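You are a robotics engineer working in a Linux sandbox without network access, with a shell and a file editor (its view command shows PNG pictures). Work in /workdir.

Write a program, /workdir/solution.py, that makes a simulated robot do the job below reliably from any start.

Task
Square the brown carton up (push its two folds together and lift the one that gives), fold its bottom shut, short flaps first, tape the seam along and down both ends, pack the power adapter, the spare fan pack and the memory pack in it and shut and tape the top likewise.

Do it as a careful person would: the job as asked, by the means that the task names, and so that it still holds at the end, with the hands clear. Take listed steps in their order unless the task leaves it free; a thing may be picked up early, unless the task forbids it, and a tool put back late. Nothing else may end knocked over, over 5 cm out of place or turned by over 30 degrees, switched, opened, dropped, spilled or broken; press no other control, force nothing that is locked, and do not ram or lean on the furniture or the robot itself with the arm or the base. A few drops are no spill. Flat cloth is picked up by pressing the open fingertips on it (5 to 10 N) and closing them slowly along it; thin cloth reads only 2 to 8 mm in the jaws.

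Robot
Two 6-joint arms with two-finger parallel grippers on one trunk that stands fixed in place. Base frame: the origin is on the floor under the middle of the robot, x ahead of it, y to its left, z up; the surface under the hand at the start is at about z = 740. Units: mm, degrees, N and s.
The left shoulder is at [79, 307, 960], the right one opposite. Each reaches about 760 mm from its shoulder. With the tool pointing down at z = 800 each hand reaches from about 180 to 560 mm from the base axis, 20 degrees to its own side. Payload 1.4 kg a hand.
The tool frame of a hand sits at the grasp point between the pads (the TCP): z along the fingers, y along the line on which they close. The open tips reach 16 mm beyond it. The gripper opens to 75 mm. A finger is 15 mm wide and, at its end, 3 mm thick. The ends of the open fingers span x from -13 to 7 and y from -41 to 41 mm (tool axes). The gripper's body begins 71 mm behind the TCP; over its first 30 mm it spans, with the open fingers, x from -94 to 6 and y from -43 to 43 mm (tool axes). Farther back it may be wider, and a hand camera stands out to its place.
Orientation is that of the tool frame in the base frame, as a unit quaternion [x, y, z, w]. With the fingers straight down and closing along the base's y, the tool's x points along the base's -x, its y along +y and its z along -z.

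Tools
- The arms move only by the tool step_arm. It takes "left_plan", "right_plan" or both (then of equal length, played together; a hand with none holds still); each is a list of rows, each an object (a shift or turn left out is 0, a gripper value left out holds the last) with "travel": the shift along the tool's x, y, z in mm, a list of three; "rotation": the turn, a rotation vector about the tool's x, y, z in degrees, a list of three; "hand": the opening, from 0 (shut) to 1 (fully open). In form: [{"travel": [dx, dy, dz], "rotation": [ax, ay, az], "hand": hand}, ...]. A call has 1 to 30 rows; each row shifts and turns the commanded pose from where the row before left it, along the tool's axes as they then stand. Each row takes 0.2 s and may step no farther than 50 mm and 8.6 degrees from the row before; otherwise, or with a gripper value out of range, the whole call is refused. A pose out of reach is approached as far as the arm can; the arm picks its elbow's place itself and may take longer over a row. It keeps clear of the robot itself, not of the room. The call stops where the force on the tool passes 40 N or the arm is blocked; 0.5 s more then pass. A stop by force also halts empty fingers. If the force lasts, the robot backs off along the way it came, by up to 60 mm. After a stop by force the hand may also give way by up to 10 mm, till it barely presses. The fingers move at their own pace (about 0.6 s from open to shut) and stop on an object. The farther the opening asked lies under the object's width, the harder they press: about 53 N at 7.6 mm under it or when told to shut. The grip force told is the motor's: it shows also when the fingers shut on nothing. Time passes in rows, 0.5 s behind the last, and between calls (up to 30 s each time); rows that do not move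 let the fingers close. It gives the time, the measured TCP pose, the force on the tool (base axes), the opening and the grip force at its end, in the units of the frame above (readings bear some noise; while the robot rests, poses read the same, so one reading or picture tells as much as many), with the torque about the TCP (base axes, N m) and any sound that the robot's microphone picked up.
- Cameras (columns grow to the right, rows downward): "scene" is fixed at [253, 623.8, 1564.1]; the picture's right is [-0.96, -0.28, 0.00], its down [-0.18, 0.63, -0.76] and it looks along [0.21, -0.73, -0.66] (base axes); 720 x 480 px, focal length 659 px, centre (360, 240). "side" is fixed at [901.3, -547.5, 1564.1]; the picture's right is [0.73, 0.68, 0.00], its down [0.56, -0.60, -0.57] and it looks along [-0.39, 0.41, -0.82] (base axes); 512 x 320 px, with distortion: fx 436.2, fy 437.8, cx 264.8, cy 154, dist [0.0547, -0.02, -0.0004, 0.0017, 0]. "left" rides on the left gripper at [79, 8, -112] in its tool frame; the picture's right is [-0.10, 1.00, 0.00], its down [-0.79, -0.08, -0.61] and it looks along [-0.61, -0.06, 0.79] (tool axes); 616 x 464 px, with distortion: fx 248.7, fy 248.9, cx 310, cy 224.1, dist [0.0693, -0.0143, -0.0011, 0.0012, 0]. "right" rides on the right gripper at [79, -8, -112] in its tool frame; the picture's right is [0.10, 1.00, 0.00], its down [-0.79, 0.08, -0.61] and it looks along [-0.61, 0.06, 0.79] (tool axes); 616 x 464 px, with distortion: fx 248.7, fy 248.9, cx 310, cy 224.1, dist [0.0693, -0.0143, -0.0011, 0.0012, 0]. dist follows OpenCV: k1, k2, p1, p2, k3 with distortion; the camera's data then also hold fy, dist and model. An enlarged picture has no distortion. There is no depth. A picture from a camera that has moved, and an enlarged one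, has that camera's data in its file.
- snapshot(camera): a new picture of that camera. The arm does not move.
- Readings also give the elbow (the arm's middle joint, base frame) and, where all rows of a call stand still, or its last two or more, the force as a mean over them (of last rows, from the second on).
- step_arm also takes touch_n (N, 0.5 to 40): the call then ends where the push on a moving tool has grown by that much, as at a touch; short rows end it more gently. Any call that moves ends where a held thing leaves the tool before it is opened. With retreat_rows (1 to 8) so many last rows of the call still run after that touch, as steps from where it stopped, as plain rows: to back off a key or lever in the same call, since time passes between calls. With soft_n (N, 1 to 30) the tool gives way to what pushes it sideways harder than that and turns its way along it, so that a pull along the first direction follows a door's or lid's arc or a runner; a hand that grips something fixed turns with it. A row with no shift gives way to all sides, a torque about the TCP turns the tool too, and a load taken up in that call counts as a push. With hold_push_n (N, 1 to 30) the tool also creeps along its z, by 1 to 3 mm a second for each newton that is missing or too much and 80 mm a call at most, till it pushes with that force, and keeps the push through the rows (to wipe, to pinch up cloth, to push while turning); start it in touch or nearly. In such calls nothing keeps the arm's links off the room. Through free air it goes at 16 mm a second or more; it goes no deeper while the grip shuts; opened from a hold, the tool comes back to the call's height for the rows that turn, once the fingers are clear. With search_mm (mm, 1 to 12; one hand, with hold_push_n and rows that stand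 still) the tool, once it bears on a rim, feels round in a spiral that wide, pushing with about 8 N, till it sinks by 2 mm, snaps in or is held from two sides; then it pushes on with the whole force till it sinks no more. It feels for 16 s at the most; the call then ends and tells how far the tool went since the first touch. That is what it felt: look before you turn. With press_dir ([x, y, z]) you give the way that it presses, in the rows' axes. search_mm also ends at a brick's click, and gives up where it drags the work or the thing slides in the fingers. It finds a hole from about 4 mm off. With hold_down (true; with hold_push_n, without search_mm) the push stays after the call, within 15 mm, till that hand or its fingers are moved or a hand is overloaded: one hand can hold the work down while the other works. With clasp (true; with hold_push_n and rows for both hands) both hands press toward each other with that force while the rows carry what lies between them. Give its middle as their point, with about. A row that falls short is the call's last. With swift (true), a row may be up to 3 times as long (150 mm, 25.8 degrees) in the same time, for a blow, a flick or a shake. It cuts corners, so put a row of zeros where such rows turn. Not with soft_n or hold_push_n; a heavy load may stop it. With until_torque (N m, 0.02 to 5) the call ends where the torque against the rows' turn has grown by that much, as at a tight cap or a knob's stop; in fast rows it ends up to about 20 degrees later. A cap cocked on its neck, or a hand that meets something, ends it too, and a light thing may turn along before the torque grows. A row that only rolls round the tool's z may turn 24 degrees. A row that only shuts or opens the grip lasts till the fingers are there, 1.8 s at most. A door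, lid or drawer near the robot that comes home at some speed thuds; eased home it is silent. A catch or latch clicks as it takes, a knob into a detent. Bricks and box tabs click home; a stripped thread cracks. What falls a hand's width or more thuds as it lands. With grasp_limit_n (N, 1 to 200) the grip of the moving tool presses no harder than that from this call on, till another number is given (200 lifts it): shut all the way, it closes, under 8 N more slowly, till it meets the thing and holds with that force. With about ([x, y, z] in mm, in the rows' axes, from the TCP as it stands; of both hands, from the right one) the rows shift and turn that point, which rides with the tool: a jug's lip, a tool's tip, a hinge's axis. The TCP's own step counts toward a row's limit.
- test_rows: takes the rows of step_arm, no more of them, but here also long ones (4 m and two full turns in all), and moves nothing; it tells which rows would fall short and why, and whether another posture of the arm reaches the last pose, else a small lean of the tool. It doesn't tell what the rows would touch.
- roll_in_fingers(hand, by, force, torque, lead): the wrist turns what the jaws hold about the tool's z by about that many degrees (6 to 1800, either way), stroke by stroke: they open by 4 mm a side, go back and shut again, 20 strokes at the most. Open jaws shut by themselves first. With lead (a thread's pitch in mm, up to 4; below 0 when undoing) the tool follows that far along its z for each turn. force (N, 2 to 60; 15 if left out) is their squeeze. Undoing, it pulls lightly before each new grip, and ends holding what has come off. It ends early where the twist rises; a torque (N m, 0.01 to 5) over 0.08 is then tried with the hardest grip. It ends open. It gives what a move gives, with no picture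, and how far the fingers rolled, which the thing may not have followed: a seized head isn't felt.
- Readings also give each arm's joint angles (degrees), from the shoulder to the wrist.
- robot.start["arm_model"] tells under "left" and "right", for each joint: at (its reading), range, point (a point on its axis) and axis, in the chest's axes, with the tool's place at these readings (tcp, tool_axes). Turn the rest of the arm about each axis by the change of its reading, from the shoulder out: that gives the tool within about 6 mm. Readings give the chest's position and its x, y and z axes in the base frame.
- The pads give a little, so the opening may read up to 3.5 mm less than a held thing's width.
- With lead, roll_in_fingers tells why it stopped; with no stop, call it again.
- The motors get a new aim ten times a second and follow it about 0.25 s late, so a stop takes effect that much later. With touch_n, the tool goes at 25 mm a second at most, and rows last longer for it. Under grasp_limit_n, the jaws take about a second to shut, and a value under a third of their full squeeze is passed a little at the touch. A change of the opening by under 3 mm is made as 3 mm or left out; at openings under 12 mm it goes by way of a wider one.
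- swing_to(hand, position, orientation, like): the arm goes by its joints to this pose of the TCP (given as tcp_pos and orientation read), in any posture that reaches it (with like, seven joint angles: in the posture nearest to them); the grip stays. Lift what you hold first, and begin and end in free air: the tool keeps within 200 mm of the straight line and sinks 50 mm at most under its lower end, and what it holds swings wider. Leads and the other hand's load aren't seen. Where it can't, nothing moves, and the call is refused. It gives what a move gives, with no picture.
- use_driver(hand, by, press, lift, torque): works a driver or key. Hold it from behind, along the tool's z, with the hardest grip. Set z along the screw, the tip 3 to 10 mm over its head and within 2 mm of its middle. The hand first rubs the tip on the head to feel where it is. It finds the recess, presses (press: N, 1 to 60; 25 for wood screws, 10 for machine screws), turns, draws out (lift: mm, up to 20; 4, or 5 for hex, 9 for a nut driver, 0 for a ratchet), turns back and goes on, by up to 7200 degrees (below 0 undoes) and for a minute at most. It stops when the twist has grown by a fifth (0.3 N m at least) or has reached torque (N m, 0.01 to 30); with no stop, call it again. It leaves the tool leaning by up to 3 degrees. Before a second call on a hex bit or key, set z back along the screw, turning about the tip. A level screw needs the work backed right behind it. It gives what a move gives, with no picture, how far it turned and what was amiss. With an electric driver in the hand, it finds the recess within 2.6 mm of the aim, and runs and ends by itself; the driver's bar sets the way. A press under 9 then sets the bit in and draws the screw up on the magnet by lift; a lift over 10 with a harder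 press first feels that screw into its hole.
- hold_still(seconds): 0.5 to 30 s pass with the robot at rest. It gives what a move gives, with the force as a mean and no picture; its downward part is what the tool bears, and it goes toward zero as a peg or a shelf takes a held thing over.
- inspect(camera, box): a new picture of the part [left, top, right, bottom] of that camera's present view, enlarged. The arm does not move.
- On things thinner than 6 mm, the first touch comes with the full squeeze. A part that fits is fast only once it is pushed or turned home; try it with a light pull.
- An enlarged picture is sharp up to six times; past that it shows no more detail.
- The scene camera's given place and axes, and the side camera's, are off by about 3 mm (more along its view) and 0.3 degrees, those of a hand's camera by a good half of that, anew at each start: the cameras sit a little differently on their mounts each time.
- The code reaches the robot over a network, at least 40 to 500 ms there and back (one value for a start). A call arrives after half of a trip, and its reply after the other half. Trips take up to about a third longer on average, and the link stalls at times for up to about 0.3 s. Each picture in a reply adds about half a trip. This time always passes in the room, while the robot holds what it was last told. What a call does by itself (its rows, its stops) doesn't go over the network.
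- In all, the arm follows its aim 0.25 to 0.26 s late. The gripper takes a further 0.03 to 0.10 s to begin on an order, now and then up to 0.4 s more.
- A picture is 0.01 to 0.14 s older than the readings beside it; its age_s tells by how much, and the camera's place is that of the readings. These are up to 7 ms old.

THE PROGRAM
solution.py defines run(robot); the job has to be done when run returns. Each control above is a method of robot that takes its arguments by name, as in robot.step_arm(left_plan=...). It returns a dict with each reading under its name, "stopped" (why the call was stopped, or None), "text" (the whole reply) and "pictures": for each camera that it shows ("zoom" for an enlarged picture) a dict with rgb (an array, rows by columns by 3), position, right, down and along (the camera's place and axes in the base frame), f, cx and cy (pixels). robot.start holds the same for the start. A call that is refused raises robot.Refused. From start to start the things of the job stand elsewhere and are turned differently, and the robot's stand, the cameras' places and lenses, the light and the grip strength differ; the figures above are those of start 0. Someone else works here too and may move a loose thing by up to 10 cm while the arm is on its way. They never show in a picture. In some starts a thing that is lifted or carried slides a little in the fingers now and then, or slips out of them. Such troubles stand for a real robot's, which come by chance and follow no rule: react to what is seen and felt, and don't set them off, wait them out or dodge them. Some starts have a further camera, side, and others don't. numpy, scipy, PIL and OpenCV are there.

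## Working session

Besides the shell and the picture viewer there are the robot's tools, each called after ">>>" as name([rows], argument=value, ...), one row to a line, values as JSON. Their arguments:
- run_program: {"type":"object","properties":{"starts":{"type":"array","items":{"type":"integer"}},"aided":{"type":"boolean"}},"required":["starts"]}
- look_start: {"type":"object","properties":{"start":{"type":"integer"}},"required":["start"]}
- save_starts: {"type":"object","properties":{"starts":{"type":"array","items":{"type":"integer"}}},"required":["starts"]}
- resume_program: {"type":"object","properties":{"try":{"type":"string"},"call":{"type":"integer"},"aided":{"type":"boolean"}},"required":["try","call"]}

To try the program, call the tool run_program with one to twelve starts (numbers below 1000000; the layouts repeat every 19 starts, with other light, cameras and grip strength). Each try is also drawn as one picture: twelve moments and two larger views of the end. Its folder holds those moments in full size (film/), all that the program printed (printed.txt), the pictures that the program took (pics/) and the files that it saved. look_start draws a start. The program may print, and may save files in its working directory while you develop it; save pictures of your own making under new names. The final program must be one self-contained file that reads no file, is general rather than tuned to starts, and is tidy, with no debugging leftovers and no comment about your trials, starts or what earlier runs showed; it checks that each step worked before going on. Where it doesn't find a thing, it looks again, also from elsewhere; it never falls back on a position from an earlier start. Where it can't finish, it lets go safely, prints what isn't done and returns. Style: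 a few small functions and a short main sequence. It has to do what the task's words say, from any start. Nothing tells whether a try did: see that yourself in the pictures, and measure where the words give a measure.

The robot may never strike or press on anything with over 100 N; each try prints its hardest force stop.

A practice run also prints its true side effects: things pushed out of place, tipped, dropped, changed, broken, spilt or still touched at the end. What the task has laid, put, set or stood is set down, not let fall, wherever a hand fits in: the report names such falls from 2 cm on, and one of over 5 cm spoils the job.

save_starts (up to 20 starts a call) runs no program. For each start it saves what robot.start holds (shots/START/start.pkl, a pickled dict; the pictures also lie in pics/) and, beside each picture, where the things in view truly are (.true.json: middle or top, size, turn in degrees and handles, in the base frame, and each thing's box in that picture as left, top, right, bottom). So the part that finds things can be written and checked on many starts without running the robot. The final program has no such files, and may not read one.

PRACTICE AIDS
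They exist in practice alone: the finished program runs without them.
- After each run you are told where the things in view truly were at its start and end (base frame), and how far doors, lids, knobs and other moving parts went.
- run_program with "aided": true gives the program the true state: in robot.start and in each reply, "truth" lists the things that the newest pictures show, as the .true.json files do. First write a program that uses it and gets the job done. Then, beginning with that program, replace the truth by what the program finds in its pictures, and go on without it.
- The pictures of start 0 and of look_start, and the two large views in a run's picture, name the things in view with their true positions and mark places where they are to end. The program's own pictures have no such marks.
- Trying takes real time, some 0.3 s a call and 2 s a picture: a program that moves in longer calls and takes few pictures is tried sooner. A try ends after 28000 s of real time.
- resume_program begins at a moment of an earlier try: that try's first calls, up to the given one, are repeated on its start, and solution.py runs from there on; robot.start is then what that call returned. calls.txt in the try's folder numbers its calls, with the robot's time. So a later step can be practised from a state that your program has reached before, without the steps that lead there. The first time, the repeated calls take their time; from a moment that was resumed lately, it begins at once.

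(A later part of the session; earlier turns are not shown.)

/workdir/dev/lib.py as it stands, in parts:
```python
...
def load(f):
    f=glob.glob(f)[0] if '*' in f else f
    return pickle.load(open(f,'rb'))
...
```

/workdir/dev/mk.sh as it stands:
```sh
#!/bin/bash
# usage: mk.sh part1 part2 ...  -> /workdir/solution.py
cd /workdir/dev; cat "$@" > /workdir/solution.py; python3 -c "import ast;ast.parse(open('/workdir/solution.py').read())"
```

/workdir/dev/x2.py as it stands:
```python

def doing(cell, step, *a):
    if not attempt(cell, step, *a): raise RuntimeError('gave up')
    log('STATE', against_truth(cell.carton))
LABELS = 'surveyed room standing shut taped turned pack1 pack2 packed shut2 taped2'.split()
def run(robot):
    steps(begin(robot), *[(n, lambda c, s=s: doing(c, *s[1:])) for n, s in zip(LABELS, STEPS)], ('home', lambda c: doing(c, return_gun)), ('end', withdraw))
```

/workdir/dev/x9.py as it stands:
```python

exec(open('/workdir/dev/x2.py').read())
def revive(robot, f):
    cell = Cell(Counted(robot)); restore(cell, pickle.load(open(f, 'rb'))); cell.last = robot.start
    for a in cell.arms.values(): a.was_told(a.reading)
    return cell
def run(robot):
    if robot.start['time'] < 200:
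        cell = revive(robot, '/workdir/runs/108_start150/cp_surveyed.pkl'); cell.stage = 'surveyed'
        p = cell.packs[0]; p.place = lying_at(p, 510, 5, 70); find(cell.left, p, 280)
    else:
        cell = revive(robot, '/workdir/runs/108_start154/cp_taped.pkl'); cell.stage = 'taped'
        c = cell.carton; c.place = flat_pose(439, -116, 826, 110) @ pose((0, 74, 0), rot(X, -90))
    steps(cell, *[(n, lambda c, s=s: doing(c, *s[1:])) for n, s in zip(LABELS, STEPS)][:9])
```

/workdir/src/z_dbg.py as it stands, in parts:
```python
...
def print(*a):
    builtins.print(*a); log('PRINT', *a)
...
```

View /workdir/v/a.png

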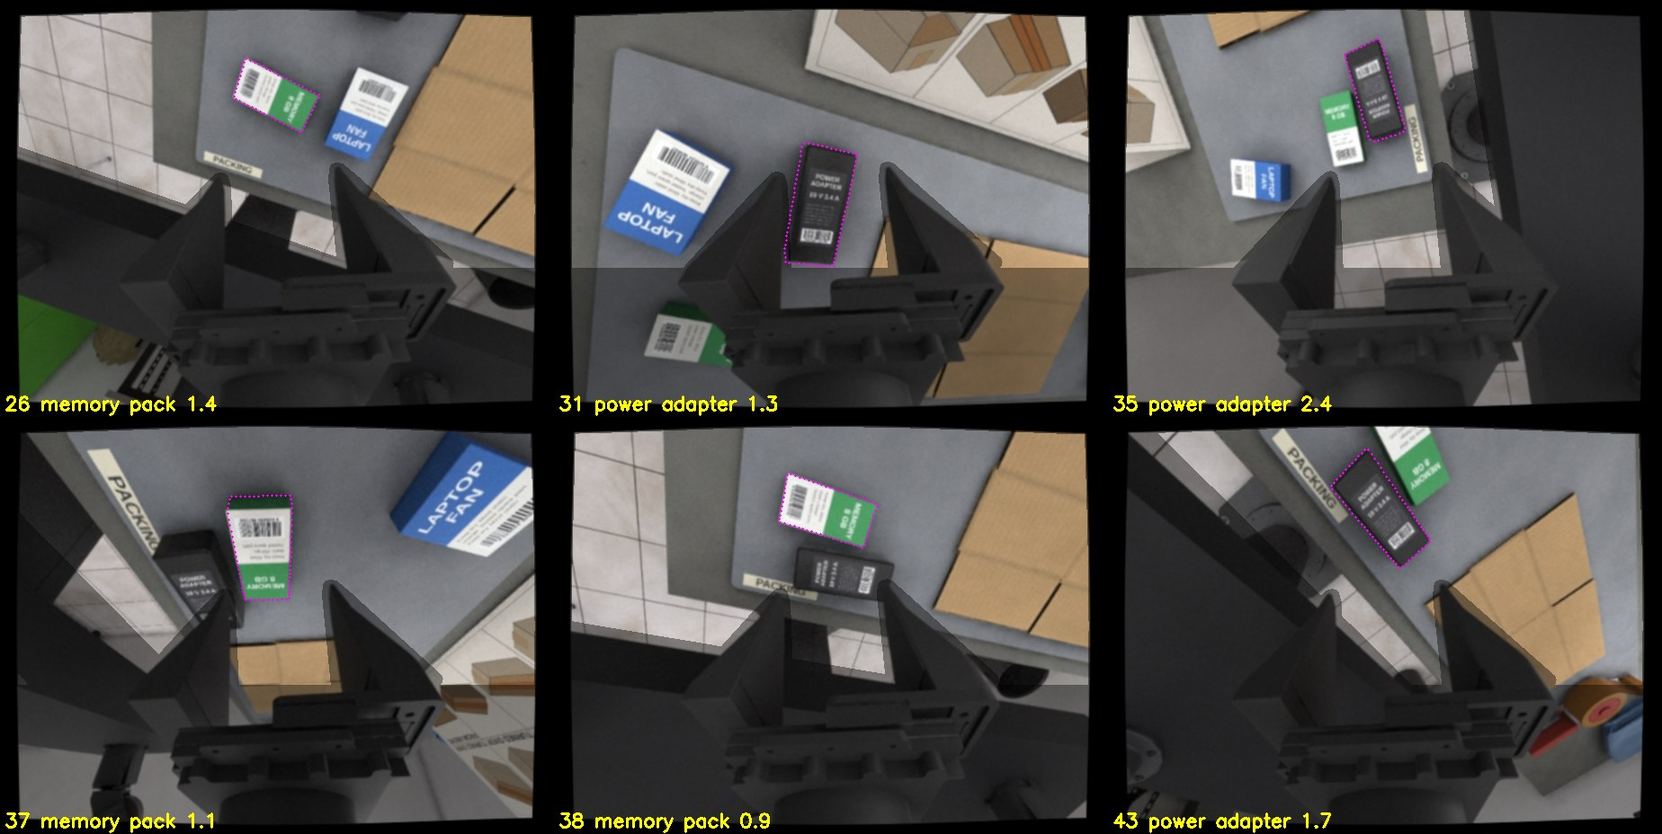

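```bash
cd /workdir && cat src/d_cell.py
```

```text
# ---------------------------------------------------------------- the work cell

BOARD_SHAPE = [block((-180, y, -1), (180, y + 220, 0)) for y in (-440, -220, 0, 220)]
PACKS = (('fan pack', blue_colours, (85, 56, 26)), ('power adapter', black_colours, (108, 46, 30)), ('memory pack', green_colours, (92, 44, 20)))
FELL_SHORT = r'(\w+) hand out of reach.*?row (\d+).*?short by ([\d.]+) mm'
RAN_EMPTY = r'row (\d+) \((\w+).*left the tool'


class Cell:
    """The robot and the things before it."""

    def __init__(self, robot):
        self.robot, self.last, self.gun_home = robot, robot.start, None
        self.dice = np.random.default_rng(0)
        self.arms = {name: Arm(self, name) for name in SIDE}
        self.left, self.right, self.scene = self.arms['left'], self.arms['right'], SceneCamera()
        self.board = Thing(self, 'board', board_colours, BOARD_SHAPE, range(-12, 13, 4))
        self.carton, self.gun = Carton(self), Gun(self)
        self.packs = [Thing(self, name, colours, [CORNERS * size / 2], range(0, 180, 15), 1.0) for name, colours, size in PACKS]
        self.belief = Belief()
        for eye in (self.left, self.right, self.scene):
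            self.belief.reset(eye, eye.SPREAD)
        for thing in [self.board, self.carton, self.gun] + self.packs:
            self.belief.reset(thing, np.r_[FOUND, np.full(len(thing.values), 2.0)])

    def send(self, paths, widths, options):
        """One call of the robot. It ends at a row that falls short, and after a stop both arms aim at where they are."""
        aims = {arm: arm.aims(path) for arm, path in paths.items()}
        try:
            self.last = self.robot.step_arm(**{arm.name + '_plan': plan_for(aims[arm], widths.get(arm)) for arm in aims}, **options)
        except self.robot.Refused as refusal:
            raise Trouble(f'a move was refused: {refusal}')
        short = {name: (int(row), float(lack)) for name, row, lack in re.findall(FELL_SHORT, self.last['text'])}
        row = min([row for row, _ in short.values()], default=-1)
        for arm, T in aims.items():
            share = short[arm.name][1] / (math.dist(T[row, :3, 3], T[row - 1, :3, 3]) + 0.01) if arm.name in short else 0
            arm.was_told(between(T[row], T[row - 1], min(share, 1)))
        for arm in self.arms.values() if self.last['stopped'] else ():
            arm.was_told(arm.reading)
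        return self.last['stopped'] or ('out of reach' if short else '')

    def play(self, paths, widths, **options):
        """Run equally long paths of joint angles, one set a row. A stop is trouble, unless it only tells that jaws ran empty as meant."""
        if joint_margin(np.array(list(paths.values()))).min() < 0:
            raise Trouble('a hand cannot reach its aim')
        first = 0
        while first < len(next(iter(paths.values()))):
            stop = self.send({arm: path[first:first + 30] for arm, path in paths.items()}, widths, options)
            emptied = re.search(RAN_EMPTY, stop)
            for arm in self.arms.values():
                if arm.held and (emptied and emptied[2] == arm.name or arm.held is not self.carton and arm.width < 8):
                    arm.lose_hold()
            if stop and not emptied:
                raise Trouble(f'a move was stopped: {stop}')
            first += int(emptied[1]) - 1 if emptied else 30

    def move(self, goals, step=30.0, turn=7.0, widths=None, **options):
        """Move one or both hands straight through the poses given for them."""
        paths = {arm: [arm.aim] for arm in goals}
        for poses in zip(*goals.values()):
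            legs = [(path, path[-1], T) for path, T in zip(paths.values(), poses)]
            rows = int(max(rows_between(A, B, step, turn) for _, A, B in legs)) + 1
            for path, A, B in legs:
                path += [between(A, B, (k + 1) / rows) for k in range(rows)]
        self.play({arm: arm.joints(np.array(path[1:])) for arm, path in paths.items()}, widths or {}, **options)

    def loose_things(self):
        held = [arm.held for arm in self.arms.values()]
        return [thing for thing in [self.carton, self.gun] + self.packs if thing.place is not None and thing not in held]

    def obstacles(self, but=()):
        """Boxes round the table, the robot's stand, the card that leans behind the board, and the things."""
        boxes = [box_around(np.eye(4), points) for points in (block((-500, -2000, 0), (2000, 2000, TOP)), BEAM, POLE)]
        if self.board.place is not None:
            foot = pose((290 if self.gun.fallen else 197, 0, 0), rot(Y, 24))
            boxes.append(box_around(self.board.place @ foot, block((0, -230, -50), (300, 450, 380))))
        return boxes + [thing.box() for thing in self.loose_things() if thing not in but]

    def on_board(self, points, margin):
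        if self.board.place is None:
            return np.ones(np.shape(points)[:-1], bool)
        return (np.abs(apply(inv(self.board.place), points)[..., :2]) < (180 - margin, 440 - margin)).all(-1)

    def view(self, eye):
        self.last = {**self.last, **self.robot.snapshot(camera=eye.name)}
        return self.prepared(eye, self.last['pictures'][eye.name])

    def prepared(self, eye, picture):
        """The view of a picture, with the robot marked in it and the board's colour taken from it."""
        view = View(eye, picture)
        view.hide(BEAM, 2)
        for arm in self.arms.values():
            view.hide_arm(arm)
            if arm.held is not None:
                arm.held.place = arm.place @ inv(arm.hold)
        view.inside = view.free
        return view

    def single_out(self, view, thing):
        view.free = view.inside.copy()
        for other in [self.carton] if thing is self.gun else [self.carton, self.gun] + self.packs:
            if other is not thing and other.place is not None:
                view.hide(apply(other.place, other.skin()), 3)
        if self.board.place is not None:
            pixels = view.project(apply(self.board.place, lattice(range(-160, 161, 16), range(-420, 421, 20), 0)))
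            colours = sample(view.rgb, pixels)[sample(view.free, pixels) > 0.99]
            if len(colours) > 10:
                view.ground = commonest(colours)

    def see(self, view, thing, near=None, reach=160):
        """Measure a thing in a view, and search round about if it is not clearly where it was believed.

        Returns how far off the thing may still be, as seen from that camera: without bound if it was not seen."""
        self.single_out(view, thing)
        guesses = [] if thing.place is None else [(thing.place, thing.values)] + thing.guesses
        fits = self.belief.best_fits(view, thing, guesses)
        if reach and (not fits or thing.guesses and fits[0][0].share < 0.9):
            before = self.belief.covariance.copy()
            self.belief.loosen(thing, FOUND)
            fits = self.belief.best_fits(view, thing, [fit[1:] for fit in fits] + [
                (T, values) for place, values in guesses or [(near, thing.values)]
                for T in likely_places(view, thing, place if near is None or thing.guesses else near, values, reach)]) or fits
            if not fits:
                self.belief.covariance = before
        if not fits:
            return math.inf
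        (fit, thing.place, thing.values), *rivals = fits
        self.belief.update(view, thing, fit)
        rivals = [(nudged(place, rival.change), values + rival.change[6:]) for rival, place, values in rivals]
        thing.guesses = [rival for rival in rivals if thing.offset(*rival) > 25][:3]
        x, y, *_, yaw = np.diag(fit.covariance)[:6]
        return math.sqrt(x + y + yaw * (thing.radius / 57) ** 2)
```

```bash
cd /workdir && cat src/e_look.py src/j_main.py; sed -n 55,72p runs/111_start160/calls.txt | cut -c1-200; sed -n 100,110p runs/111_start160/calls.txt | cut -c1-200
```

```text
# ---------------------------------------------------------------- looking for things

TURNS = np.array([rot(Z, way) @ rot(Y, lean) @ rot(Z, roll - way) @ DOWN for lean in range(0, 76, 15)
                  for way in np.linspace(0, 360, 1 + lean // 3, endpoint=False) for roll in range(0, 360, 20)])
SIGHT = unit((-0.22, 0, 1))
SURE = 4.0
PUSHED = (8, 8, 0.5, 0.3, 0.3, 4)


def outlooks(arm, target, distance):
    """The free joint angles at which the hand's camera faces the target, from this far or, if there are but few, from nearer and farther."""
    q = np.zeros((0, 6))
    for share in (1, 0.8, 1.25, 0.65, 1.5):
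        more = arm.joints(pose(target, TURNS) @ pose(-share * distance * SIGHT - (79, 0, -112)))
        more = more[joint_margin(more) > 8]
        q = np.vstack([q, more[arm.clearance(more) > 20]]) if len(more) else q
        if len(q) > 25:
            break
    return q


def viewpoint(arm, thing, target, distance, tried=(), along=None):
    """Joint angles from which the hand's camera has a free view of the target: near by, but unlike those tried."""
    q = outlooks(arm, target, distance)
    if len(q) == 0:
        raise Trouble(f'the {arm.name} hand cannot get a view of the {thing.name}')
    eyes = apply(arm.tool(q), (79, 0, -112))
    rays = np.linspace(eyes, target, 10)[:-1]
    others, radii = arm.other.balls(arm.other.q)
    gaps = [(cdist(rays.reshape(-1, 3), others) - radii - 40).min(1).reshape(rays.shape[:-1])]
    gaps += [box_gap(rays, box) - 15 for box in arm.cell.obstacles(but=[thing])[1:]]
    cost = np.linalg.norm((q - arm.order) * LEVERS, axis=1) + 30 * np.maximum(-np.min(gaps, (0, 1)), 0)
    cost += 100 * np.maximum(35 - arm.clearance(q), 0) + 40 * arm.cell.dice.random(len(q))
    cost += 2500 * (1 - (target - eyes) @ unit(-Z if along is None else along) / np.linalg.norm(target - eyes, axis=1))
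    for earlier in tried:
        cost += 15 * np.maximum(80 - np.linalg.norm((q - earlier) * (1, 1, 1, 1, 1.5, 0.6), axis=1), 0)
    return q[cost.argmin()]


def find(arm, thing, distance=260, along=None, sure=SURE, spot=(0, 0, 0)):
    """Look with a hand's camera, from one place after another, till the thing's place is known well. Returns the last view."""
    cell, tried = arm.cell, []
    cell.belief.loosen(thing, PUSHED)
    spots = itertools.cycle(SIDE[arm.name] * np.array([(70, 320, 0), (-40, 300, 0), (0, 0, 0), (0, -250, 0)]))
    for attempt in range(8):
        searching = thing.place is None or (attempt > 3 and thing is not cell.carton)
        near = lying_at(thing, *apply(cell.board.place, next(spots))[:2]) if searching else None
        target, away = (near, 420) if searching else (thing.place, distance + 20 * attempt)
        tried.append(viewpoint(arm, thing, apply(target, spot), away, tried, along))
        arm.go(arm.tool(tried[-1]))
        view = cell.view(arm)
        doubt = cell.see(view, thing, near, 380 if thing.fallen else 280)
        spot_packs(cell, view, target)
        if doubt < sure:
            return view
        if doubt == math.inf and (thing.fallen or thing in cell.packs and attempt > 0 and not searching):
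            thing.fall(thing.place)
        if attempt % 2:
            cell.see(cell.view(cell.scene), thing, near, 450)
    raise Trouble(f'the {thing.name} is not found')


def spot_packs(cell, view, near):
    """Search a view for the packs whose places are not known."""
    for pack in cell.packs:
        if pack.place is None:
            cell.see(view, pack, lying_at(pack, *near[:2, 3]), 480)


def glance(thing, *eyes):
    """Measure a thing anew with cameras that stay where they are. Tells whether one of them saw it."""
    cell = thing.cell
    cell.belief.loosen(thing, PUSHED)
    return min(cell.see(cell.view(eye), thing) for eye in eyes) < 2.5 * SURE


def approach(thing, width, goals):
    """Bring hands to the places that goals() gives by a thing, and follow the thing if a full view shows that it has been moved meanwhile."""
    cell, settled = thing.cell, False
    for _ in range(5):
        before, arms = (thing.place, thing.values), goals()
        for arm, T in arms.items():
            arm.go(T, None if arm.held else width)
        if settled or glance(thing, cell.scene, *arms) and thing.offset(*before) < 15:
            return
        find(next(iter(arms)), thing, 220 + 0.8 * thing.radius)
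        settled = thing.offset(*before) < 15
    raise Trouble(f'the {thing.name} does not lie still')


def check_hold(arm):
    """Measure how the held thing sits in the jaws. Tells whether it is still about where it was gripped."""
    cell, thing = arm.cell, arm.held
    cell.belief.reset(thing, np.full(6 + len(thing.values), 5.0))
    seen = cell.see(cell.view(arm), thing, reach=0) < 3 * SURE
    if seen:
        arm.hold = inv(thing.place) @ arm.place
    return seen


def rest(arm):
    """Go out of the way."""
    arm.go(pose((290, 400 * SIDE[arm.name], 990), rot(Z, 20 * SIDE[arm.name]) @ DOWN))
    arm.anchor()


def find_flat_carton(cell):
    """Search the table before the robot with the scene camera, then with the hands' cameras."""
    near, tried = pose((450, -150, TOP + 6), LYING), []
    view = cell.view(cell.scene)
    for arm in (cell.right, cell.left) * 3:
        if cell.see(view, cell.carton, near, 350) < 10:
            return
        tried.append(viewpoint(arm, cell.carton, near[:3, 3], 420, tried))
        arm.go(arm.tool(tried[-1]))
        view = cell.view(arm)
        if cell.see(view, cell.carton, near, 350) > 10:
            rest(arm)
            view = cell.view(cell.scene)
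    raise Trouble('the carton is not found')


def calibrate(arm, looks=4):
    """Look at the flat carton from many sides, which shows the errors of the arm's readings."""
    cell, tried, seen = arm.cell, [], 0
    while seen < looks:
        if len(tried) > 2 * looks:
            raise Trouble(f'the {arm.name} camera does not see the carton')
        tried.append(viewpoint(arm, cell.carton, cell.carton.place[:3, 3], 340, tried, (0.3, -0.3 * SIDE[arm.name], -1)))
        arm.go(arm.tool(tried[-1]))
        view = cell.view(arm)
        seen += cell.see(view, cell.carton) < SURE
        cell.see(view, cell.board)
        spot_packs(cell, view, cell.board.place)


def survey(cell):
    find_flat_carton(cell)
    cell.board.place = flat_pose(*cell.carton.place[:2, 3], TOP, 0)
    cell.belief.reset(cell.board, (40, 40, 0.5, 0.1, 0.1, 4))
    for arm in (cell.left, cell.right):
        rest(arm)
    view = cell.view(cell.scene)
    cell.see(view, cell.board)
    cell.see(view, cell.gun, lying_at(cell.gun, *cell.board.place[:2, 3]), 480)
    spot_packs(cell, view, cell.board.place)
    for arm, things in ((cell.right, [cell.gun]), (cell.left, cell.packs)):
        calibrate(arm)
        for thing in things:
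            find(arm, thing, 300, sure=1.5 * SURE)
        rest(arm)


# ---------------------------------------------------------------- the job

def draw_back(arm):
    """Set down what a hand holds, and lift the hand clear."""
    aboves = [arm.eased(raised(backed(arm.place, back), 60), margin=4) for back in (25, 0)]
    above = max(aboves, key=lambda T: min(arm.clearance(arm.joints(T), boxes=arm.cell.obstacles()[1:3]), 10))
    if arm.pressing:
        arm.lift_off(above)
    elif arm.held is arm.cell.carton:
        set_down(arm, station(arm.cell))
    elif arm.held:
        arm.move(above, step=12)
        put_back(arm)
    else:
        if arm.cell.last[arm.name + '_grip_force'] > 5 and arm.width > 1.5:
            arm.stay(4, arm.width + 30)
        arm.move(above, step=12)


def withdraw(cell):
    """Bring both hands to rest, empty."""
    for action, arm in itertools.product((draw_back, rest), (cell.left, cell.right)):
        for _ in range(3):
            with contextlib.suppress(Trouble):
                action(arm)
                break


def attempt(cell, step, *arguments, tries=7):
    """Do a step; after trouble draw back, look at the carton and take the step up again. Tells whether it was done."""
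    for count in range(tries):
        try:
            if count and step is not survey:
                look_at_flaps(cell)
            step(cell, *arguments)
            return True
        except Trouble as trouble:
            print(f'Trouble: {trouble}.')
            withdraw(cell)
    return False


STEPS = [('find the things', survey), ('make room', make_room), ('square the carton up', set_up),
         ('fold its bottom shut', shut_flaps), ('tape its bottom', tape), ('turn it over', turn_over),
         *[(f'pack the {name}', pack_in, name) for name in BERTHS],
         ('fold its top shut', shut_flaps), ('tape its top', tape)]


def run(robot):
    cell, left_to_do = Cell(robot), list(STEPS)
    while left_to_do and attempt(cell, *left_to_do[0][1:]):
        left_to_do.pop(0)
    if cell.gun_home is not None and not attempt(cell, return_gun):
        left_to_do.append(('put the tape gun back',))
    withdraw(cell)
    print('Not done: ' + ', '.join(step[0] for step in left_to_do) + '.' if left_to_do else 'The carton is packed and taped.')
55 123.9 s snapshot
56 133.1 s step_arm
57 135.2 s step_arm
58 135.6 s snapshot
59 136.2 s snapshot
60 137.8 s step_arm
61 139.7 s step_arm
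62 143.6 s step_arm
63 145.5 s step_arm
64 147.2 s step_arm
65 153.2 s step_arm
66 154.8 s step_arm
67 156.5 s step_arm
68 157.6 s step_arm
69 159.7 s step_arm
70 161.6 s step_arm
71 162.9 s step_arm
72 163.9 s swing_to
100 227.2 s step_arm
101 227.6 s snapshot
102 230.7 s step_arm
103 232.0 s step_arm
104 233.8 s step_arm
105 241.1 s step_arm
106 243.2 s step_arm
107 245.1 s step_arm
108 247.5 s step_arm
109 249.9 s step_arm
110 254.0 s step_arm
```

```bash
cd /workdir && grep -n "def carry" -A16 src/b_rig.py; grep -n "def lose_hold" -A16 src/b_rig.py; grep -n "def clearance" -A40 src/b_rig.py; grep -n "def balls" -B3 -A16 src/b_rig.py; cat src/z_dbg.py | head -150
```

```text
127:    def carry(self, thing, hold=None):
128-        """Take up a load, or none. What the robot was told stays as it is, so that the next move eases the weight on or off."""
129-        self.held, self.hold = thing, hold
130-        self.was_told(self.sent)
131-
132-    def lose_hold(self):
133-        """What the hand held has slipped out. It is believed to lie below, till it is looked for."""
134-        thing = self.held
135-        thing.fall(self.place @ inv(self.hold))
136-        thing.fallen = True
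137-        self.carry(None)
138-        raise Trouble(f'the {thing.name} slipped out of the {self.name} hand')
139-
140-    def balls(self, q, width=None):
141-        load = np.zeros((0, 3)) if self.held is None else apply(inv(self.hold), self.held.skin())
142-        middles, radii = arm_balls(self.name, q + self.errors[:6], self.width if width is None else width, load)
143-        return apply(self.foot, middles), radii
132:    def lose_hold(self):
133-        """What the hand held has slipped out. It is believed to lie below, till it is looked for."""
134-        thing = self.held
135-        thing.fall(self.place @ inv(self.hold))
136-        thing.fallen = True
137-        self.carry(None)
138-        raise Trouble(f'the {thing.name} slipped out of the {self.name} hand')
139-
140-    def balls(self, q, width=None):
141-        load = np.zeros((0, 3)) if self.held is None else apply(inv(self.hold), self.held.skin())
142-        middles, radii = arm_balls(self.name, q + self.errors[:6], self.width if width is None else width, load)
143-        return apply(self.foot, middles), radii
144-
145-    def clearance(self, q, width=None, boxes=None):
146-        """Least distance from things, from the other arm and from its own upper arm, at these joint angles."""
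147-        middles, radii = self.balls(q, width)
148-        others, their_radii = self.other.balls(self.other.q)
145:    def clearance(self, q, width=None, boxes=None):
146-        """Least distance from things, from the other arm and from its own upper arm, at these joint angles."""
147-        middles, radii = self.balls(q, width)
148-        others, their_radii = self.other.balls(self.other.q)
149-        gaps = [box_gap(middles, box) for box in (self.cell.obstacles() if boxes is None else boxes)]
150-        gaps.append((cdist(middles.reshape(-1, 3), others) - their_radii - 15).min(1).reshape(middles.shape[:-1]))
151-        for name, angles, top, radius in ((self.name, q, 150, 52), (self.other.name, self.other.q, 250, 72)):
152-            upper = apply(link_frames(name, angles)[0], [(0, 0, z) for z in range(-50, top + 1, 50)])
153-            gaps.append(np.linalg.norm(middles[..., None, :] - upper[..., None, :, :], axis=-1).min(-1) - radius)
154-        return (np.min(gaps, 0) - radii).min(-1)
155-
156-    def eased(self, T, point=(0, 0, 16), margin=12.0):
157-        """T, turned about a point of the tool as little as the reach asks."""
158-        if joint_margin(self.joints(T)) >= margin:
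159-            return T
160-        choices = pose(apply(T, point), from_rotvec(NUDGES) @ T[:3, :3]) @ pose(-np.asarray(point, float))
161-        return choices[np.argmin(np.linalg.norm(NUDGES, axis=1) + 10 * np.maximum(margin - joint_margin(self.joints(choices)), 0))]
162-
163-
164-def route(arm, goal):
165-    """Corners of a way through the joint angles that keeps clear of things; an A* search that tests its edges late."""
166-    ends = np.array([arm.order, goal])
167-    lifted = [backed(raised(T, up), back) for T in arm.tool(ends) for up, back in ((60, 0), (130, 0), (0, 70), (70, 70))]
168-    dice = arm.cell.dice
169-    spots = ends[0] + dice.random((500, 1)) * (goal - ends[0]) + dice.normal(size=(500, 6)) * (20, 25, 30, 30, 25, 30)
170-    spots = np.vstack([arm.joints(np.array(lifted)), spots])
171-    spots = spots[joint_margin(spots) > 3]
172-    boxes = arm.cell.obstacles()
173-    spots = np.vstack([ends, spots[arm.clearance(spots, boxes=boxes) > 30][:70]])
174-    length, end_gaps = cdist(spots * LEVERS, spots * LEVERS), arm.clearance(ends, boxes=boxes)
175-
176-    def lack(a, b):
177-        q = np.linspace(spots[a], spots[b], int(length[a, b] / 15) + 2)
178-        needed = np.minimum(28, (end_gaps - 2 + 0.15 * cdist(q * LEVERS, ends * LEVERS)).min(1))
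179-        return np.maximum(needed - arm.clearance(q, boxes=boxes), 0).max()
180-
181-    queue, done = [(0.0, 0.0, (0,), True)], set()
182-    while True:
183-        _, cost, way, tested = heapq.heappop(queue)
184-        if way[-1] in done:
185-            continue
137-        self.carry(None)
138-        raise Trouble(f'the {thing.name} slipped out of the {self.name} hand')
139-
140:    def balls(self, q, width=None):
141-        load = np.zeros((0, 3)) if self.held is None else apply(inv(self.hold), self.held.skin())
142-        middles, radii = arm_balls(self.name, q + self.errors[:6], self.width if width is None else width, load)
143-        return apply(self.foot, middles), radii
144-
145-    def clearance(self, q, width=None, boxes=None):
146-        """Least distance from things, from the other arm and from its own upper arm, at these joint angles."""
147-        middles, radii = self.balls(q, width)
148-        others, their_radii = self.other.balls(self.other.q)
149-        gaps = [box_gap(middles, box) for box in (self.cell.obstacles() if boxes is None else boxes)]
150-        gaps.append((cdist(middles.reshape(-1, 3), others) - their_radii - 15).min(1).reshape(middles.shape[:-1]))
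151-        for name, angles, top, radius in ((self.name, q, 150, 52), (self.other.name, self.other.q, 250, 72)):
152-            upper = apply(link_frames(name, angles)[0], [(0, 0, z) for z in range(-50, top + 1, 50)])
153-            gaps.append(np.linalg.norm(middles[..., None, :] - upper[..., None, :, :], axis=-1).min(-1) - radius)
154-        return (np.min(gaps, 0) - radii).min(-1)
155-
156-    def eased(self, T, point=(0, 0, 16), margin=12.0):


# ================================================================ DEBUG (not in the final program)
import sys, builtins, glob, pickle, traceback, time
from PIL import Image
np.set_printoptions(precision=1, suppress=True, linewidth=220)
_log = open('log.txt', 'w')
def log(*a):
    builtins.print(*a, file=_log, flush=True)
def print(*a):
    builtins.print(*a); log('PRINT', *a)
NAMES = {'fan pack': 'spare fan pack', 'power adapter': 'power adapter', 'memory pack': 'memory pack', 'tape gun': 'red tape gun', 'board': 'grey work board'}
class Counted:
    def __init__(self, robot, n=0):
        self._r, self.n, self.start, self.Refused = robot, n, robot.start, robot.Refused
    def __getattr__(self, k):
        f = getattr(self._r, k)
        def call(**a):
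            self.n += 1
            r = f(**a)
            x = [l for l in r['text'].split('\n') if l and not l.startswith(('time', 'left_', 'right_', 'chest', 'left j', 'right j', 'taken', 'stops so', 'truth', 'picture', 'scene', 'left:', 'right:'))]
            if x and k == 'step_arm': log('      [%d]' % self.n, ' / '.join(x)[:200])
            return r
        return call
def ints(v): return ','.join('?' if x != x else str(int(round(x))) for x in v)
def truth(cell):
    return {t['name'].replace('brown carton ', ''): t for t in cell.last.get('truth') or []}
def carton_truth(cell):
    T = truth(cell)
    if 'brown carton' not in T: return None
    Zs = [unit(T[k]['axis']) for k in ('left wall', 'right wall', 'back wall') if k in T]
    Xs = [s * unit(T[k]['axis']) for k, s in (('back bottom flap', -1), ('front bottom flap', 1), ('back top flap', 1), ('front top flap', -1)) if k in T]
    ws = [T[k]['now'] for k in ('left wall', 'right wall') if k in T] + [180 - T[k]['now'] for k in ('back wall',) if k in T]
    if not Zs or not Xs: return None
    R = aim(Zs[0], Xs[0]); w = np.mean(ws)
    C = pose(np.array(T['brown carton']['centre']) - 76.7 * R[:, 1] * sin(w) - 75 * R[:, 0] * cos(w), R)
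    fl = [T.get(f'{a} {b} flap', {}).get('now', np.nan) for b in ('bottom', 'top') for a in ('left', 'right', 'front', 'back')]
    if R[2, 2] < -0.5:
        return C @ pose(R=rot(X, 180)), np.array([w - 90] + [fl[k] for k in (4, 5, 7, 6, 0, 1, 3, 2)])
    return C, np.array([90 - w] + fl)
def against_truth(thing):
    cell = thing.cell
    if thing.place is None: return 'unknown'
    if thing is cell.carton:
        t = carton_truth(cell)
        if t is None: return f'at {thing.place[:3, 3]} {thing.values.round()}'
        return f'err {ints(nudge_between(t[0], thing.place)[[0, 1, 2, 5]])} T {ints(t[1][:5])} E {ints(thing.values[:5])}'
    t = truth(cell).get(NAMES[thing.name])
    if t is None: return f'at {thing.place[:3, 3]} y{heading(thing.place):.0f}'
    extra = f" tilt {np.degrees(np.arccos(thing.place[2, 2])):.0f}/{t.get('tilt', 0)} h {ints(apply(thing.place, (-93.5, -18, 0.5)) - t['handles'][0])} g{len(thing.guesses)}" if thing is cell.gun and thing.fallen else ''
    return f"err {ints(thing.place[:3, 3] - t['centre'])} {(heading(thing.place) - t['yaw'] + 45) % 90 - 45:.1f}" + extra
_pics = [0]
def overlay(v, things, text=''):
    im = (v.rgb * (0.6 + 0.4 * v.inside[..., None])).astype(np.uint8).copy()
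    for t in things:
        if t.place is None: continue
        parts = [apply(inv(v.place) @ t.place, p) for p in t.parts()]
        e, s, n = outline(v, parts, t.outlined, 5)
        for p in outline_pixels(v, parts, e, s): cv2.circle(im, (int(round(p[0])), int(round(p[1]))), 1, (255, 0, 255), -1)
    cv2.putText(im, text, (5, im.shape[0] - 8), 0, 0.7, (255, 255, 0), 2)
    return im
def state_of(cell):
    items = {i.name: i for i in [cell.left, cell.right, cell.scene, cell.board, cell.carton, cell.gun] + cell.packs}
    plain = lambda o: {k: v for k, v in o.__dict__.items() if k not in ('cell', 'colours', 'held', 'shape', 'yaws', 'robot', 'arms', 'left', 'right', 'scene', 'board', 'carton', 'gun', 'packs', 'belief')}
    d = dict(items={k: plain(v) for k, v in items.items()}, cell=plain(cell), cov=cell.belief.covariance, spans={k.name: v for k, v in cell.belief.spans.items()},
             held={a.name: a.held and a.held.name for a in cell.arms.values()}, n=cell.robot.n)
    d['cell']['last'] = {k: v for k, v in cell.last.items() if k != 'pictures'}
    return d
def restore(cell, d):
    items = {i.name: i for i in [cell.left, cell.right, cell.scene, cell.board, cell.carton, cell.gun] + cell.packs}
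    for k, v in d['items'].items(): items[k].__dict__.update(v)
    cell.__dict__.update(d['cell']); cell.belief.covariance = d['cov']; cell.belief.spans = {items[k]: v for k, v in d['spans'].items()}
    for k, v in d['held'].items(): cell.arms[k].held = v and items[v]
    cell.robot.n = d['n']; cell.packs = [p for p in cell.packs if p.name in d['items']]
def checkpoint(cell, name):
    pickle.dump(state_of(cell), open(f'cp_{name}.pkl', 'wb')); log('CHECKPOINT', name, cell.robot.n, 't', cell.last['time'])
def begin(robot):
    cell = Cell(Counted(robot)); cell.stage = None
    if robot.start['time'] > 0:
        for f in sorted(glob.glob('/workdir/runs/*/cp_*.pkl'), reverse=True):
            d = pickle.load(open(f, 'rb')); l = d['cell']['last']
            if abs(l['time'] - robot.start['time']) < 3 and all(np.allclose(l[k], robot.start[k], atol=1.5) for k in ('left_tcp_pos', 'right_tcp_pos')):
                restore(cell, d); cell.stage = f.split('cp_')[1][:-4]; log('RESUMED', f); break
        else: raise SystemExit('no checkpoint')
    return cell
def steps(cell, *pairs):
    names = [n for n, _ in pairs]
    try:
        for n, f in pairs[names.index(cell.stage) + 1 if cell.stage else 0:]:
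            VERBOSE[0] = n != 'surveyed'; f(cell); checkpoint(cell, n)
    except Exception: log(''.join(l for l in traceback.format_exc().splitlines(True) if l.strip(' ~^\n')))
_see, _update, _prepared = Cell.see, Belief.update, Cell.prepared
def prepared(self, eye, picture):
    v = _prepared(self, eye, picture); v.picture = picture
    return v
def update(self, view, thing, fit):
    view.fit = fit; _update(self, view, thing, fit)
def see(self, view, thing, *a, **k):
    view.fit = None; before = pickle.dumps(dict(state=state_of(self), picture=view.picture, thing=thing.name, eye=view.eye.name, args=a, options=k))
    ok = _see(self, view, thing, *a, **k); _pics[0] += 1
    log(f'see{_pics[0]} {view.eye.name} {thing.name}', f'{view.fit.share:.2f}/{view.fit.count} d{ok:.1f} {against_truth(thing)}' if ok < 1e9 else 'NO')
    Image.fromarray(overlay(view, [thing], f'{_pics[0]} {thing.name} {ok:.1f}')).save(f's{_pics[0]:03d}.jpg', quality=88)
    if ok > 1e9 or KEEP: open(f's{_pics[0]:03d}.pkl', 'wb').write(before)
    return ok
KEEP = True
Cell.see, Belief.update, Cell.prepared = see, update, prepared
def shot(cell, camera='scene', point=None, half=250):
    r = cell.robot.snapshot(camera=camera); p = r['pictures'][camera]
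    if point is not None:
        v = View(cell.scene, p); u, w = v.project(np.array(point, float)); H, W = p['rgb'].shape[:2]
        a = min(half * p['f'] / np.linalg.norm(np.array(point) - p['position']), W / 2); b = a * H / W
        u, w = np.clip(u, a, W - a), np.clip(w, b, H - b)
        p = cell.robot.inspect(camera=camera, box=[int(u - a), int(w - b), int(u + a), int(w + b)])['pictures']['zoom']
    _pics[0] += 1; Image.fromarray(p['rgb']).save(f's{_pics[0]:03d}.jpg', quality=88); log(f'   shot{_pics[0]}')
VERBOSE = [False]
_play = Cell.play
def play(self, paths, widths, **options):
    try:
        return _play(self, paths, widths, **options)
    finally:
        watch(self, sys._getframe(1).f_code.co_name)
        if VERBOSE[0] and sys._getframe(1).f_code.co_name != 'go':
            t = carton_truth(self); C = t[0] if t else self.carton.place
            o = ''
            for a in paths:
                p = apply(inv(C) @ a.place @ inv(a.hold), ROLLER) if a.held is self.gun else apply(inv(C), a.tip)
                o += f' {a.name[0]} {ints(p)} F{ints(C[:3, :3].T @ a.force)}' + (f' w{a.width:.0f}' if a.width > 1 else '')
            log(f'[{self.robot.n}]' + o, '|', '' if t is None else f'{ints(C[:3, 3])} y{heading(C):.0f} t{np.degrees(np.arccos(min(1, np.abs(C[2, :3]).max()))):.0f} ' + ints(t[1][:5]))
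Cell.play = play
_was = {}
def watch(cell, how):
    for name, t in truth(cell).items():
        if name in NAMES.values() or name == 'brown carton':
            p, held = np.array(t['centre']), any(a.held and NAMES.get(a.held.name, 'brown carton') == name for a in cell.arms.values())
            if name in _was and not held and not _was[name][1] and np.linalg.norm(p - _was[name][0]) > 20 and (name != 'brown carton' or how == 'go' == _was[name][2] ):
                log('MOVED', name, ints(_was[name][0]), '->', ints(p), 'in', how, 'call', _was[name][3], cell.robot.n)
            _was[name] = p, held, how, cell.robot.n
    for a in cell.arms.values():
        if a.held: _was.pop(NAMES.get(a.held.name, 'brown carton'), None)
_check_hold = check_hold
def check_hold(arm):
    h = arm.hold; r = _check_hold(arm); d = h @ inv(arm.hold); log('HOLD', arm.held.name, ints(d[:3, 3]), ints(rotvec(d[:3, :3]))); return r
_Trouble_init = Trouble.__init__
def _ti(self, *a):
    _Trouble_init(self, *a); log('TROUBLE', a[0][:110], '<', ' '.join(f.name for f in traceback.extract_stack()[::-1][1:9] if f.name not in ('play', 'move', 'attempt', 'run', '<lambda>'))[:90])
Trouble.__init__ = _ti
def _logged(f):
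    def g(*a):
        r = f(*a); log('RESULT', f.__name__, r); return r
    return g
```

```bash
cd /workdir && cat dev/t43.py; cat dev/t30.py; cat x2.py; cat x9.py; cat mk.sh
```

```text
"""t43.py n0 n1 | = k...: random pack places; only the planning of make_room and pack_in"""
import sys,os; args=sys.argv[1:]; sys.argv=['x']
exec(open('/workdir/dev/t9.py').read().split('_parking=parking')[0])
exec(os.environ.get('VAR',''))
def setup(s):
    c=ideal_cell(s); survey(c); return c
_find,_rest=find,rest
def take(arm,thing,ch,*a):
    ch(); h=ch(); arm.source=thing.place; arm.held,arm.hold=thing,h
def put(arm,place,*a):
    t=arm.held; r=t.cell.r; arm.held=None
    t.place=lying_at(t,*(place[:2,3]+r.normal(0,3.5,2)),heading(place)+r.normal(0,1.5)); t.cell.notes+=f' {arm.name[0]}{t.name[0]}{place[0,3]:.0f},{place[1,3]:.0f}'; t.cell.n+=1
    if t.cell.n==t.cell.slip_at: jolt(t,90)
def jolt(p,far):
    c=p.cell; r=c.r
    for _ in range(200):
        w=r.uniform(0,360); P=lying_at(p,*(p.place[:2,3]+r.uniform(0.3,1)*far*np.r_[cos(w),sin(w)]),heading(p.place)+r.normal(0,30))
        if room_round(p,P[None])[0]>5: p.place=P; c.notes+=f' !{p.name[0]}{P[0,3]:.0f},{P[1,3]:.0f}'; return
_shove=shove
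def shove(p,*a):
    P=p.place; _shove(p,*a); r=p.cell.r; p.place=lying_at(p,*(0.2*P[:2,3]+0.8*p.place[:2,3]),heading(p.place)+r.normal(0,12)); p.cell.notes+=f' S{p.place[0,3]:.0f},{p.place[1,3]:.0f},{heading(p.place)-heading(P):.0f}'
def stow(c,p):
    best_hold(c.left,p,pack_holds(p),p.place); p.place=c.carton.place; c.notes+=' IN'
def tries(c,f,*a):
    for k in range(7):
        try: f(c,*a); return
        except Trouble as e: err=e; c.notes+=' T'; c.left.held=c.right.held=None
    raise err
def one(k):
    global find,rest
    r=np.random.default_rng(k); s=k%19 if k<1000 else (9,16,9,6,0,16,9,14,3,5)[k%10]; find,rest=_find,_rest; g=Arm.go,Arm.move; c=setup(s); t0=time.time()
    find=rest=Arm.go=Arm.move=lambda *a,**k:None
    if k>=1000: c.left.correct(r.normal(size=17)*np.array(Arm.SPREAD))
    c.r,c.notes,c.n,c.slip_at=r,'',0,r.integers(0,4)
    if c.slip_at==0 or r.random()<0.3: jolt(c.packs[r.integers(3)],100)
    try:
        tries(c,make_room); c.notes+=' |'
        c.carton.values=np.r_[0,np.zeros(4),np.full(4,90.)]; c.carton.place=nudged(station(c),np.r_[r.normal(0,6,2),0,0,0,r.normal(0,1.5)])
        for n in BERTHS: tries(c,pack_in,n)
        e='OK'
    except Trouble as x: e=f'FAIL {x}'
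    Arm.go,Arm.move=g
    return f'{k} L{s} n{c.n} {e} {time.time()-t0:.0f}s {c.notes[:170]}'
if __name__=='__main__':
    import multiprocessing as mp
    with mp.Pool(2) as p:
        for r in p.imap(one,range(int(args[0]),int(args[1])) if args[0]!='=' else list(map(int,args[1:]))): print(r,flush=True)
"""t30.py mode n0 n1: random dry runs. mode p: fallen packs; c: strayed carton"""
import sys; args=sys.argv[1:]; sys.argv=['x']
exec(open('/workdir/dev/t9.py').read().split('_parking=parking')[0])
tape_shows=lambda a:True; check_hold=lambda a:True
Arm.lift_off=lambda s,*p:(setattr(s,'pressing',False),s.move(*p))
_put=put
def put(arm,place,width,away=raised):
    if arm.held is not arm.cell.gun: arm.cell.notes+=f' [{arm.name[0]} {place[0,3]:.0f},{place[1,3]:.0f} r{angle(place[2,1],place[2,2]):.0f}]'
    _put(arm,place,width,away)
def packs(k,r,c):
    make_room(c); c.carton.values=np.r_[0,np.zeros(4),np.full(4,90.)]; c.carton.place=nudged(station(c),np.r_[r.normal(0,8,2),0,0,0,r.normal(0,2)]); c.notes=''
    name=list(BERTHS)[r.integers(3)]; p,=[p for p in c.packs if p.name==name]; c.packs=[q for q in c.packs if list(BERTHS).index(q.name)>=list(BERTHS).index(name)]
    while True:
        t=r.uniform(0,0.6); xy=(1-t)*p.place[:2,3]+t*c.carton.place[:2,3]+r.normal(0,30,2)
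        P=lying_at(p,*xy,heading(p.place)+r.normal(0,40),p.RESTS[int(r.random()<0.4)])
        if min(box_gap(apply(P,np.vstack([p.skin(),p.skin()*(0,1,1)])),b).min() for b in c.obstacles(but=[p])[1:])>1: break
    p.place=P; p.fallen=True; loc=apply(inv(c.carton.place),P[:3,3])
    c.notes=f'{name[:3]} {P[0,3]:.0f},{P[1,3]:.0f} y{heading(P):.0f} r{roll_of(P)} in carton {loc[0]:.0f},{loc[1]:.0f} gap {room_round(p,P[None])[0]:.0f}'
    lies=[False]; global lies_inside; lies_inside=lambda p:box_gap(p.place[:3,3],c.carton.box())<-10
    pack_in(c,name)
def carton(k,r,c):
    make_room(c); fl=r.integers(2); c.carton.values=np.r_[r.normal(0,1.5),np.zeros(4),np.full(4,90.*fl)]
    w=r.uniform(0,360); far=r.choice([34,34,80]); d=np.r_[far*cos(w),far*sin(w),0,0,0,r.uniform(-1,1)*(6.9 if far<35 else 25)]
    c.carton.place=nudged(station(c),d); c.notes=f'floored{fl} stray {d[[0,1,5]].round()}'
    if fl:
        for n in BERTHS: pack_in(c,n)
    shut_flaps(c); tape(c)
    if not fl: turn_over(c)
def one(k):
    r=np.random.default_rng(k); s=k%19; c=ideal_cell(s); c.notes=''; t0=time.time(); survey(c)
    try: {'p':packs,'c':carton}[args[0]](k,r,c); e='OK'
    except Trouble as x: e=f'{x} {[f.name for f in traceback.extract_tb(x.__traceback__)[2:7]]}'
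    return f'{k} L{s} {c.notes} {e} {time.time()-t0:.0f}s'
if __name__=='__main__':
    import multiprocessing as mp
    with mp.Pool(2) as p:
        for r in p.imap(one,range(int(args[1]),int(args[2])) if args[1]!='=' else list(map(int,args[2:]))): print(r,flush=True)
#!/bin/bash
# mk.sh [extra.py]: final program, or with the debug part and an extra file
cd /workdir/src; cat [a-x]_*.py > /workdir/solution.py
if [ -n "$1" ]; then cat z_dbg.py /workdir/dev/$1 >> /workdir/solution.py; fi
python3 -c "import ast;ast.parse(open('/workdir/solution.py').read())"cat: x2.py: No such file or directory
cat: x9.py: No such file or directory
```

```bash
cd /workdir && cat dev/t9.py | head -60; cat dev/replay.py; cat > dev/t46.py <<'E'
import pickle, sys, numpy as np
np.set_printoptions(precision=2, suppress=True, linewidth=200)
for n in (31,32,35,36,37,38,41,44,46,49):
    d=pickle.load(open(f'/workdir/runs/111_start160/s{n:03d}.pkl','rb')); s=d['state']
    o=''
    for k in ('power adapter','memory pack','fan pack','board'):
        P=s['items'][k]['place']; o+=f" {k[:3]} {P[:3,3].round()} y{np.degrees(np.arctan2(P[1,0],P[0,0])):.0f}"
    T={t['name']:t for t in s['cell']['last'].get('truth') or []}
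    print(n,o,'|',[(k[:3],np.round(T[k]['centre']),round(T[k]['yaw'])) for k in ('power adapter','memory pack') if k in T])
    h=s['items']['left'].get('hold')
E
python3 dev/t46.py
```

```text
exec(open('/workdir/dev/fake.py').read())
log=lambda *a:0; ints=lambda v:''; tape_shows=lambda a:0; lies_inside=lambda p:True
import traceback,sys
Arm.pushing=lambda s,T,f,p=None:T
_take=take
def take(arm,thing,ch,width,thickness,force,*m):
    arm.cell.robot.thick=thickness
    try: _take(arm,thing,ch,width,thickness,force,*m)
    finally: pass
_sa=Ideal.step_arm
def sa(s,**k):
    r=_sa(s,**k)
    for h in SIDE:
        if 'grasp_limit_n' in k and k.get(h+'_plan') and s.w[h]==0: s.w[h]=getattr(s,'thick',3); s.thick=3
    return s.reply()
Ideal.step_arm=sa
_parking=parking
_park=park
def park(p):
    T=_parking(p.cell.left,p); a='L'
    if T is None: T=_parking(p.cell.right,p); a='R'
    print(a,' ',p.name[:3],'way' if in_the_way(p,p.place)>0 else 'reach',*p.place[:2,3].round().astype(int),round(heading(p.place)),'->',*(['NONE'] if T is None else [*T[:2,3].round().astype(int),round(heading(T))]),end=';'); return _park(p)
for s in (map(int,sys.argv[1:]) if sys.argv[1:] else range(19)):
    c=ideal_cell(s); t0=time.time()
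    try:
        survey(c); make_room(c); rest(c.left)
        print(' |',end='')
        c.carton.place=station(c); c.carton.place[2,3]=UPRIGHT; c.carton.values=np.r_[0,np.zeros(4),np.full(4,90.)]
        pack_all(c); print(' OK',s)
    except Trouble as e: print(s,e,[(f.name,f.lineno) for f in traceback.extract_tb(e.__traceback__)[1:5]])
"""replay.py RUN n1 n2 ...: redo logged looks offline"""
import sys,os
exec(open('/workdir/dev/lib.py').read())
os.chdir('/tmp'); _ov=overlay
src=open('/workdir/src/z_dbg.py').read(); exec(src[:src.index('_see, _update')]); print=builtins.print
def replay(f,verbose=True):
    d=load(f); st=d['state']; c=Cell(Counted(type('R',(),dict(start=st['cell']['last'],Refused=None)))); restore(c,st)
    t={i.name:i for i in [c.board,c.carton,c.gun]+c.packs}[d['thing']]; eye=c.scene if d['eye']=='scene' else c.arms[d['eye']]
    v=c.prepared(eye,d['picture']); fits=[]; F=Belief.fit
    def fit(self,view,thing,place,values):
        r=F(self,view,thing,place,values); fits.append((r,(place,values))); return r
    Belief.fit=fit; r=c.see(v,t,*d['args'],**d['options']); Belief.fit=F
    if verbose: print(f[-8:-4],t.name,[(round(a.share,2),a.count) for a,_ in fits],round(r,1),against_truth(t))
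    if r>1e9 and fits:
        a,p=max(fits,key=lambda p:p[0].share*p[0].count); t.place,t.values=p; t.correct(a.change)
    return c,v,t,r
if __name__=='__main__':
    ims=[]
    for n in sys.argv[2:]:
        c,v,t,r=replay(glob.glob(f'/workdir/runs/{sys.argv[1]}*/s{int(n):03d}.pkl')[0])
        ims+=[overlay(v,[t],n),np.uint8(255*t.colours(v)[0]*(0.5+0.5*v.free))[...,None].repeat(3,2)]
    sheet(ims,4 if len(ims)>2 else 2,0.75 if len(ims)>2 else 1.2)
31  pow [503. -66. 763.] y3 mem [349.  12. 758.] y82 fan [488.  54. 761.] y-19 boa [ 412. -329.  748.] y0 | [('pow', array([502., -68., 763.]), -87), ('mem', array([350.,  10., 758.]), 171)]
32  pow [269. -13. 763.] y78 mem [349.  12. 758.] y82 fan [488.  54. 761.] y-19 boa [ 412. -329.  748.] y0 | [('pow', array([280., -15., 763.]), 4), ('mem', array([337.,  17., 758.]), 178)]
35  pow [269. -13. 763.] y78 mem [349.  12. 758.] y82 fan [488.  54. 761.] y-19 boa [ 412. -329.  748.] y0 | [('pow', array([280., -15., 763.]), 4), ('mem', array([337.,  17., 758.]), 178)]
36  pow [280. -17. 762.] y94 mem [349.  12. 758.] y82 fan [488.  54. 761.] y-19 boa [ 412. -329.  748.] y0 | [('pow', array([280., -15., 763.]), 4), ('mem', array([337.,  17., 758.]), 178)]
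37  pow [280. -17. 762.] y94 mem [349.  12. 758.] y82 fan [488.  54. 761.] y-19 boa [ 412. -329.  748.] y0 | [('pow', array([280., -15., 763.]), 4), ('mem', array([337.,  17., 758.]), 178)]
38  pow [280. -17. 762.] y94 mem [337.  15. 758.] y87 fan [488.  54. 761.] y-19 boa [ 412. -329.  748.] y0 | [('pow', array([280., -15., 763.]), 4), ('mem', array([337.,  17., 758.]), 178)]
41  pow [280. -17. 762.] y94 mem [336.  16. 758.] y88 fan [488.  54. 761.] y-19 boa [ 412. -329.  748.] y0 | [('pow', array([280., -15., 763.]), 4), ('mem', array([337.,  17., 758.]), 178)]
44  pow [279. -15. 761.] y95 mem [336.  16. 758.] y88 fan [488.  54. 761.] y-19 boa [ 412. -329.  748.] y0 | [('pow', array([285., -15., 763.]), 4), ('mem', array([337.,  17., 758.]), 178)]
46  pow [279. -15. 761.] y95 mem [336.  16. 758.] y88 fan [488.  54. 761.] y-19 boa [ 412. -329.  748.] y0 | [('pow', array([285., -15., 763.]), 4), ('mem', array([337.,  17., 758.]), 178)]
49  pow [285. -15. 761.] y94 mem [336.  16. 758.] y88 fan [488.  54. 761.] y-19 boa [ 412. -329.  748.] y0 | [('pow', array([294., -15., 763.]), 7), ('mem', array([340.,  17., 758.]), -179)]
```

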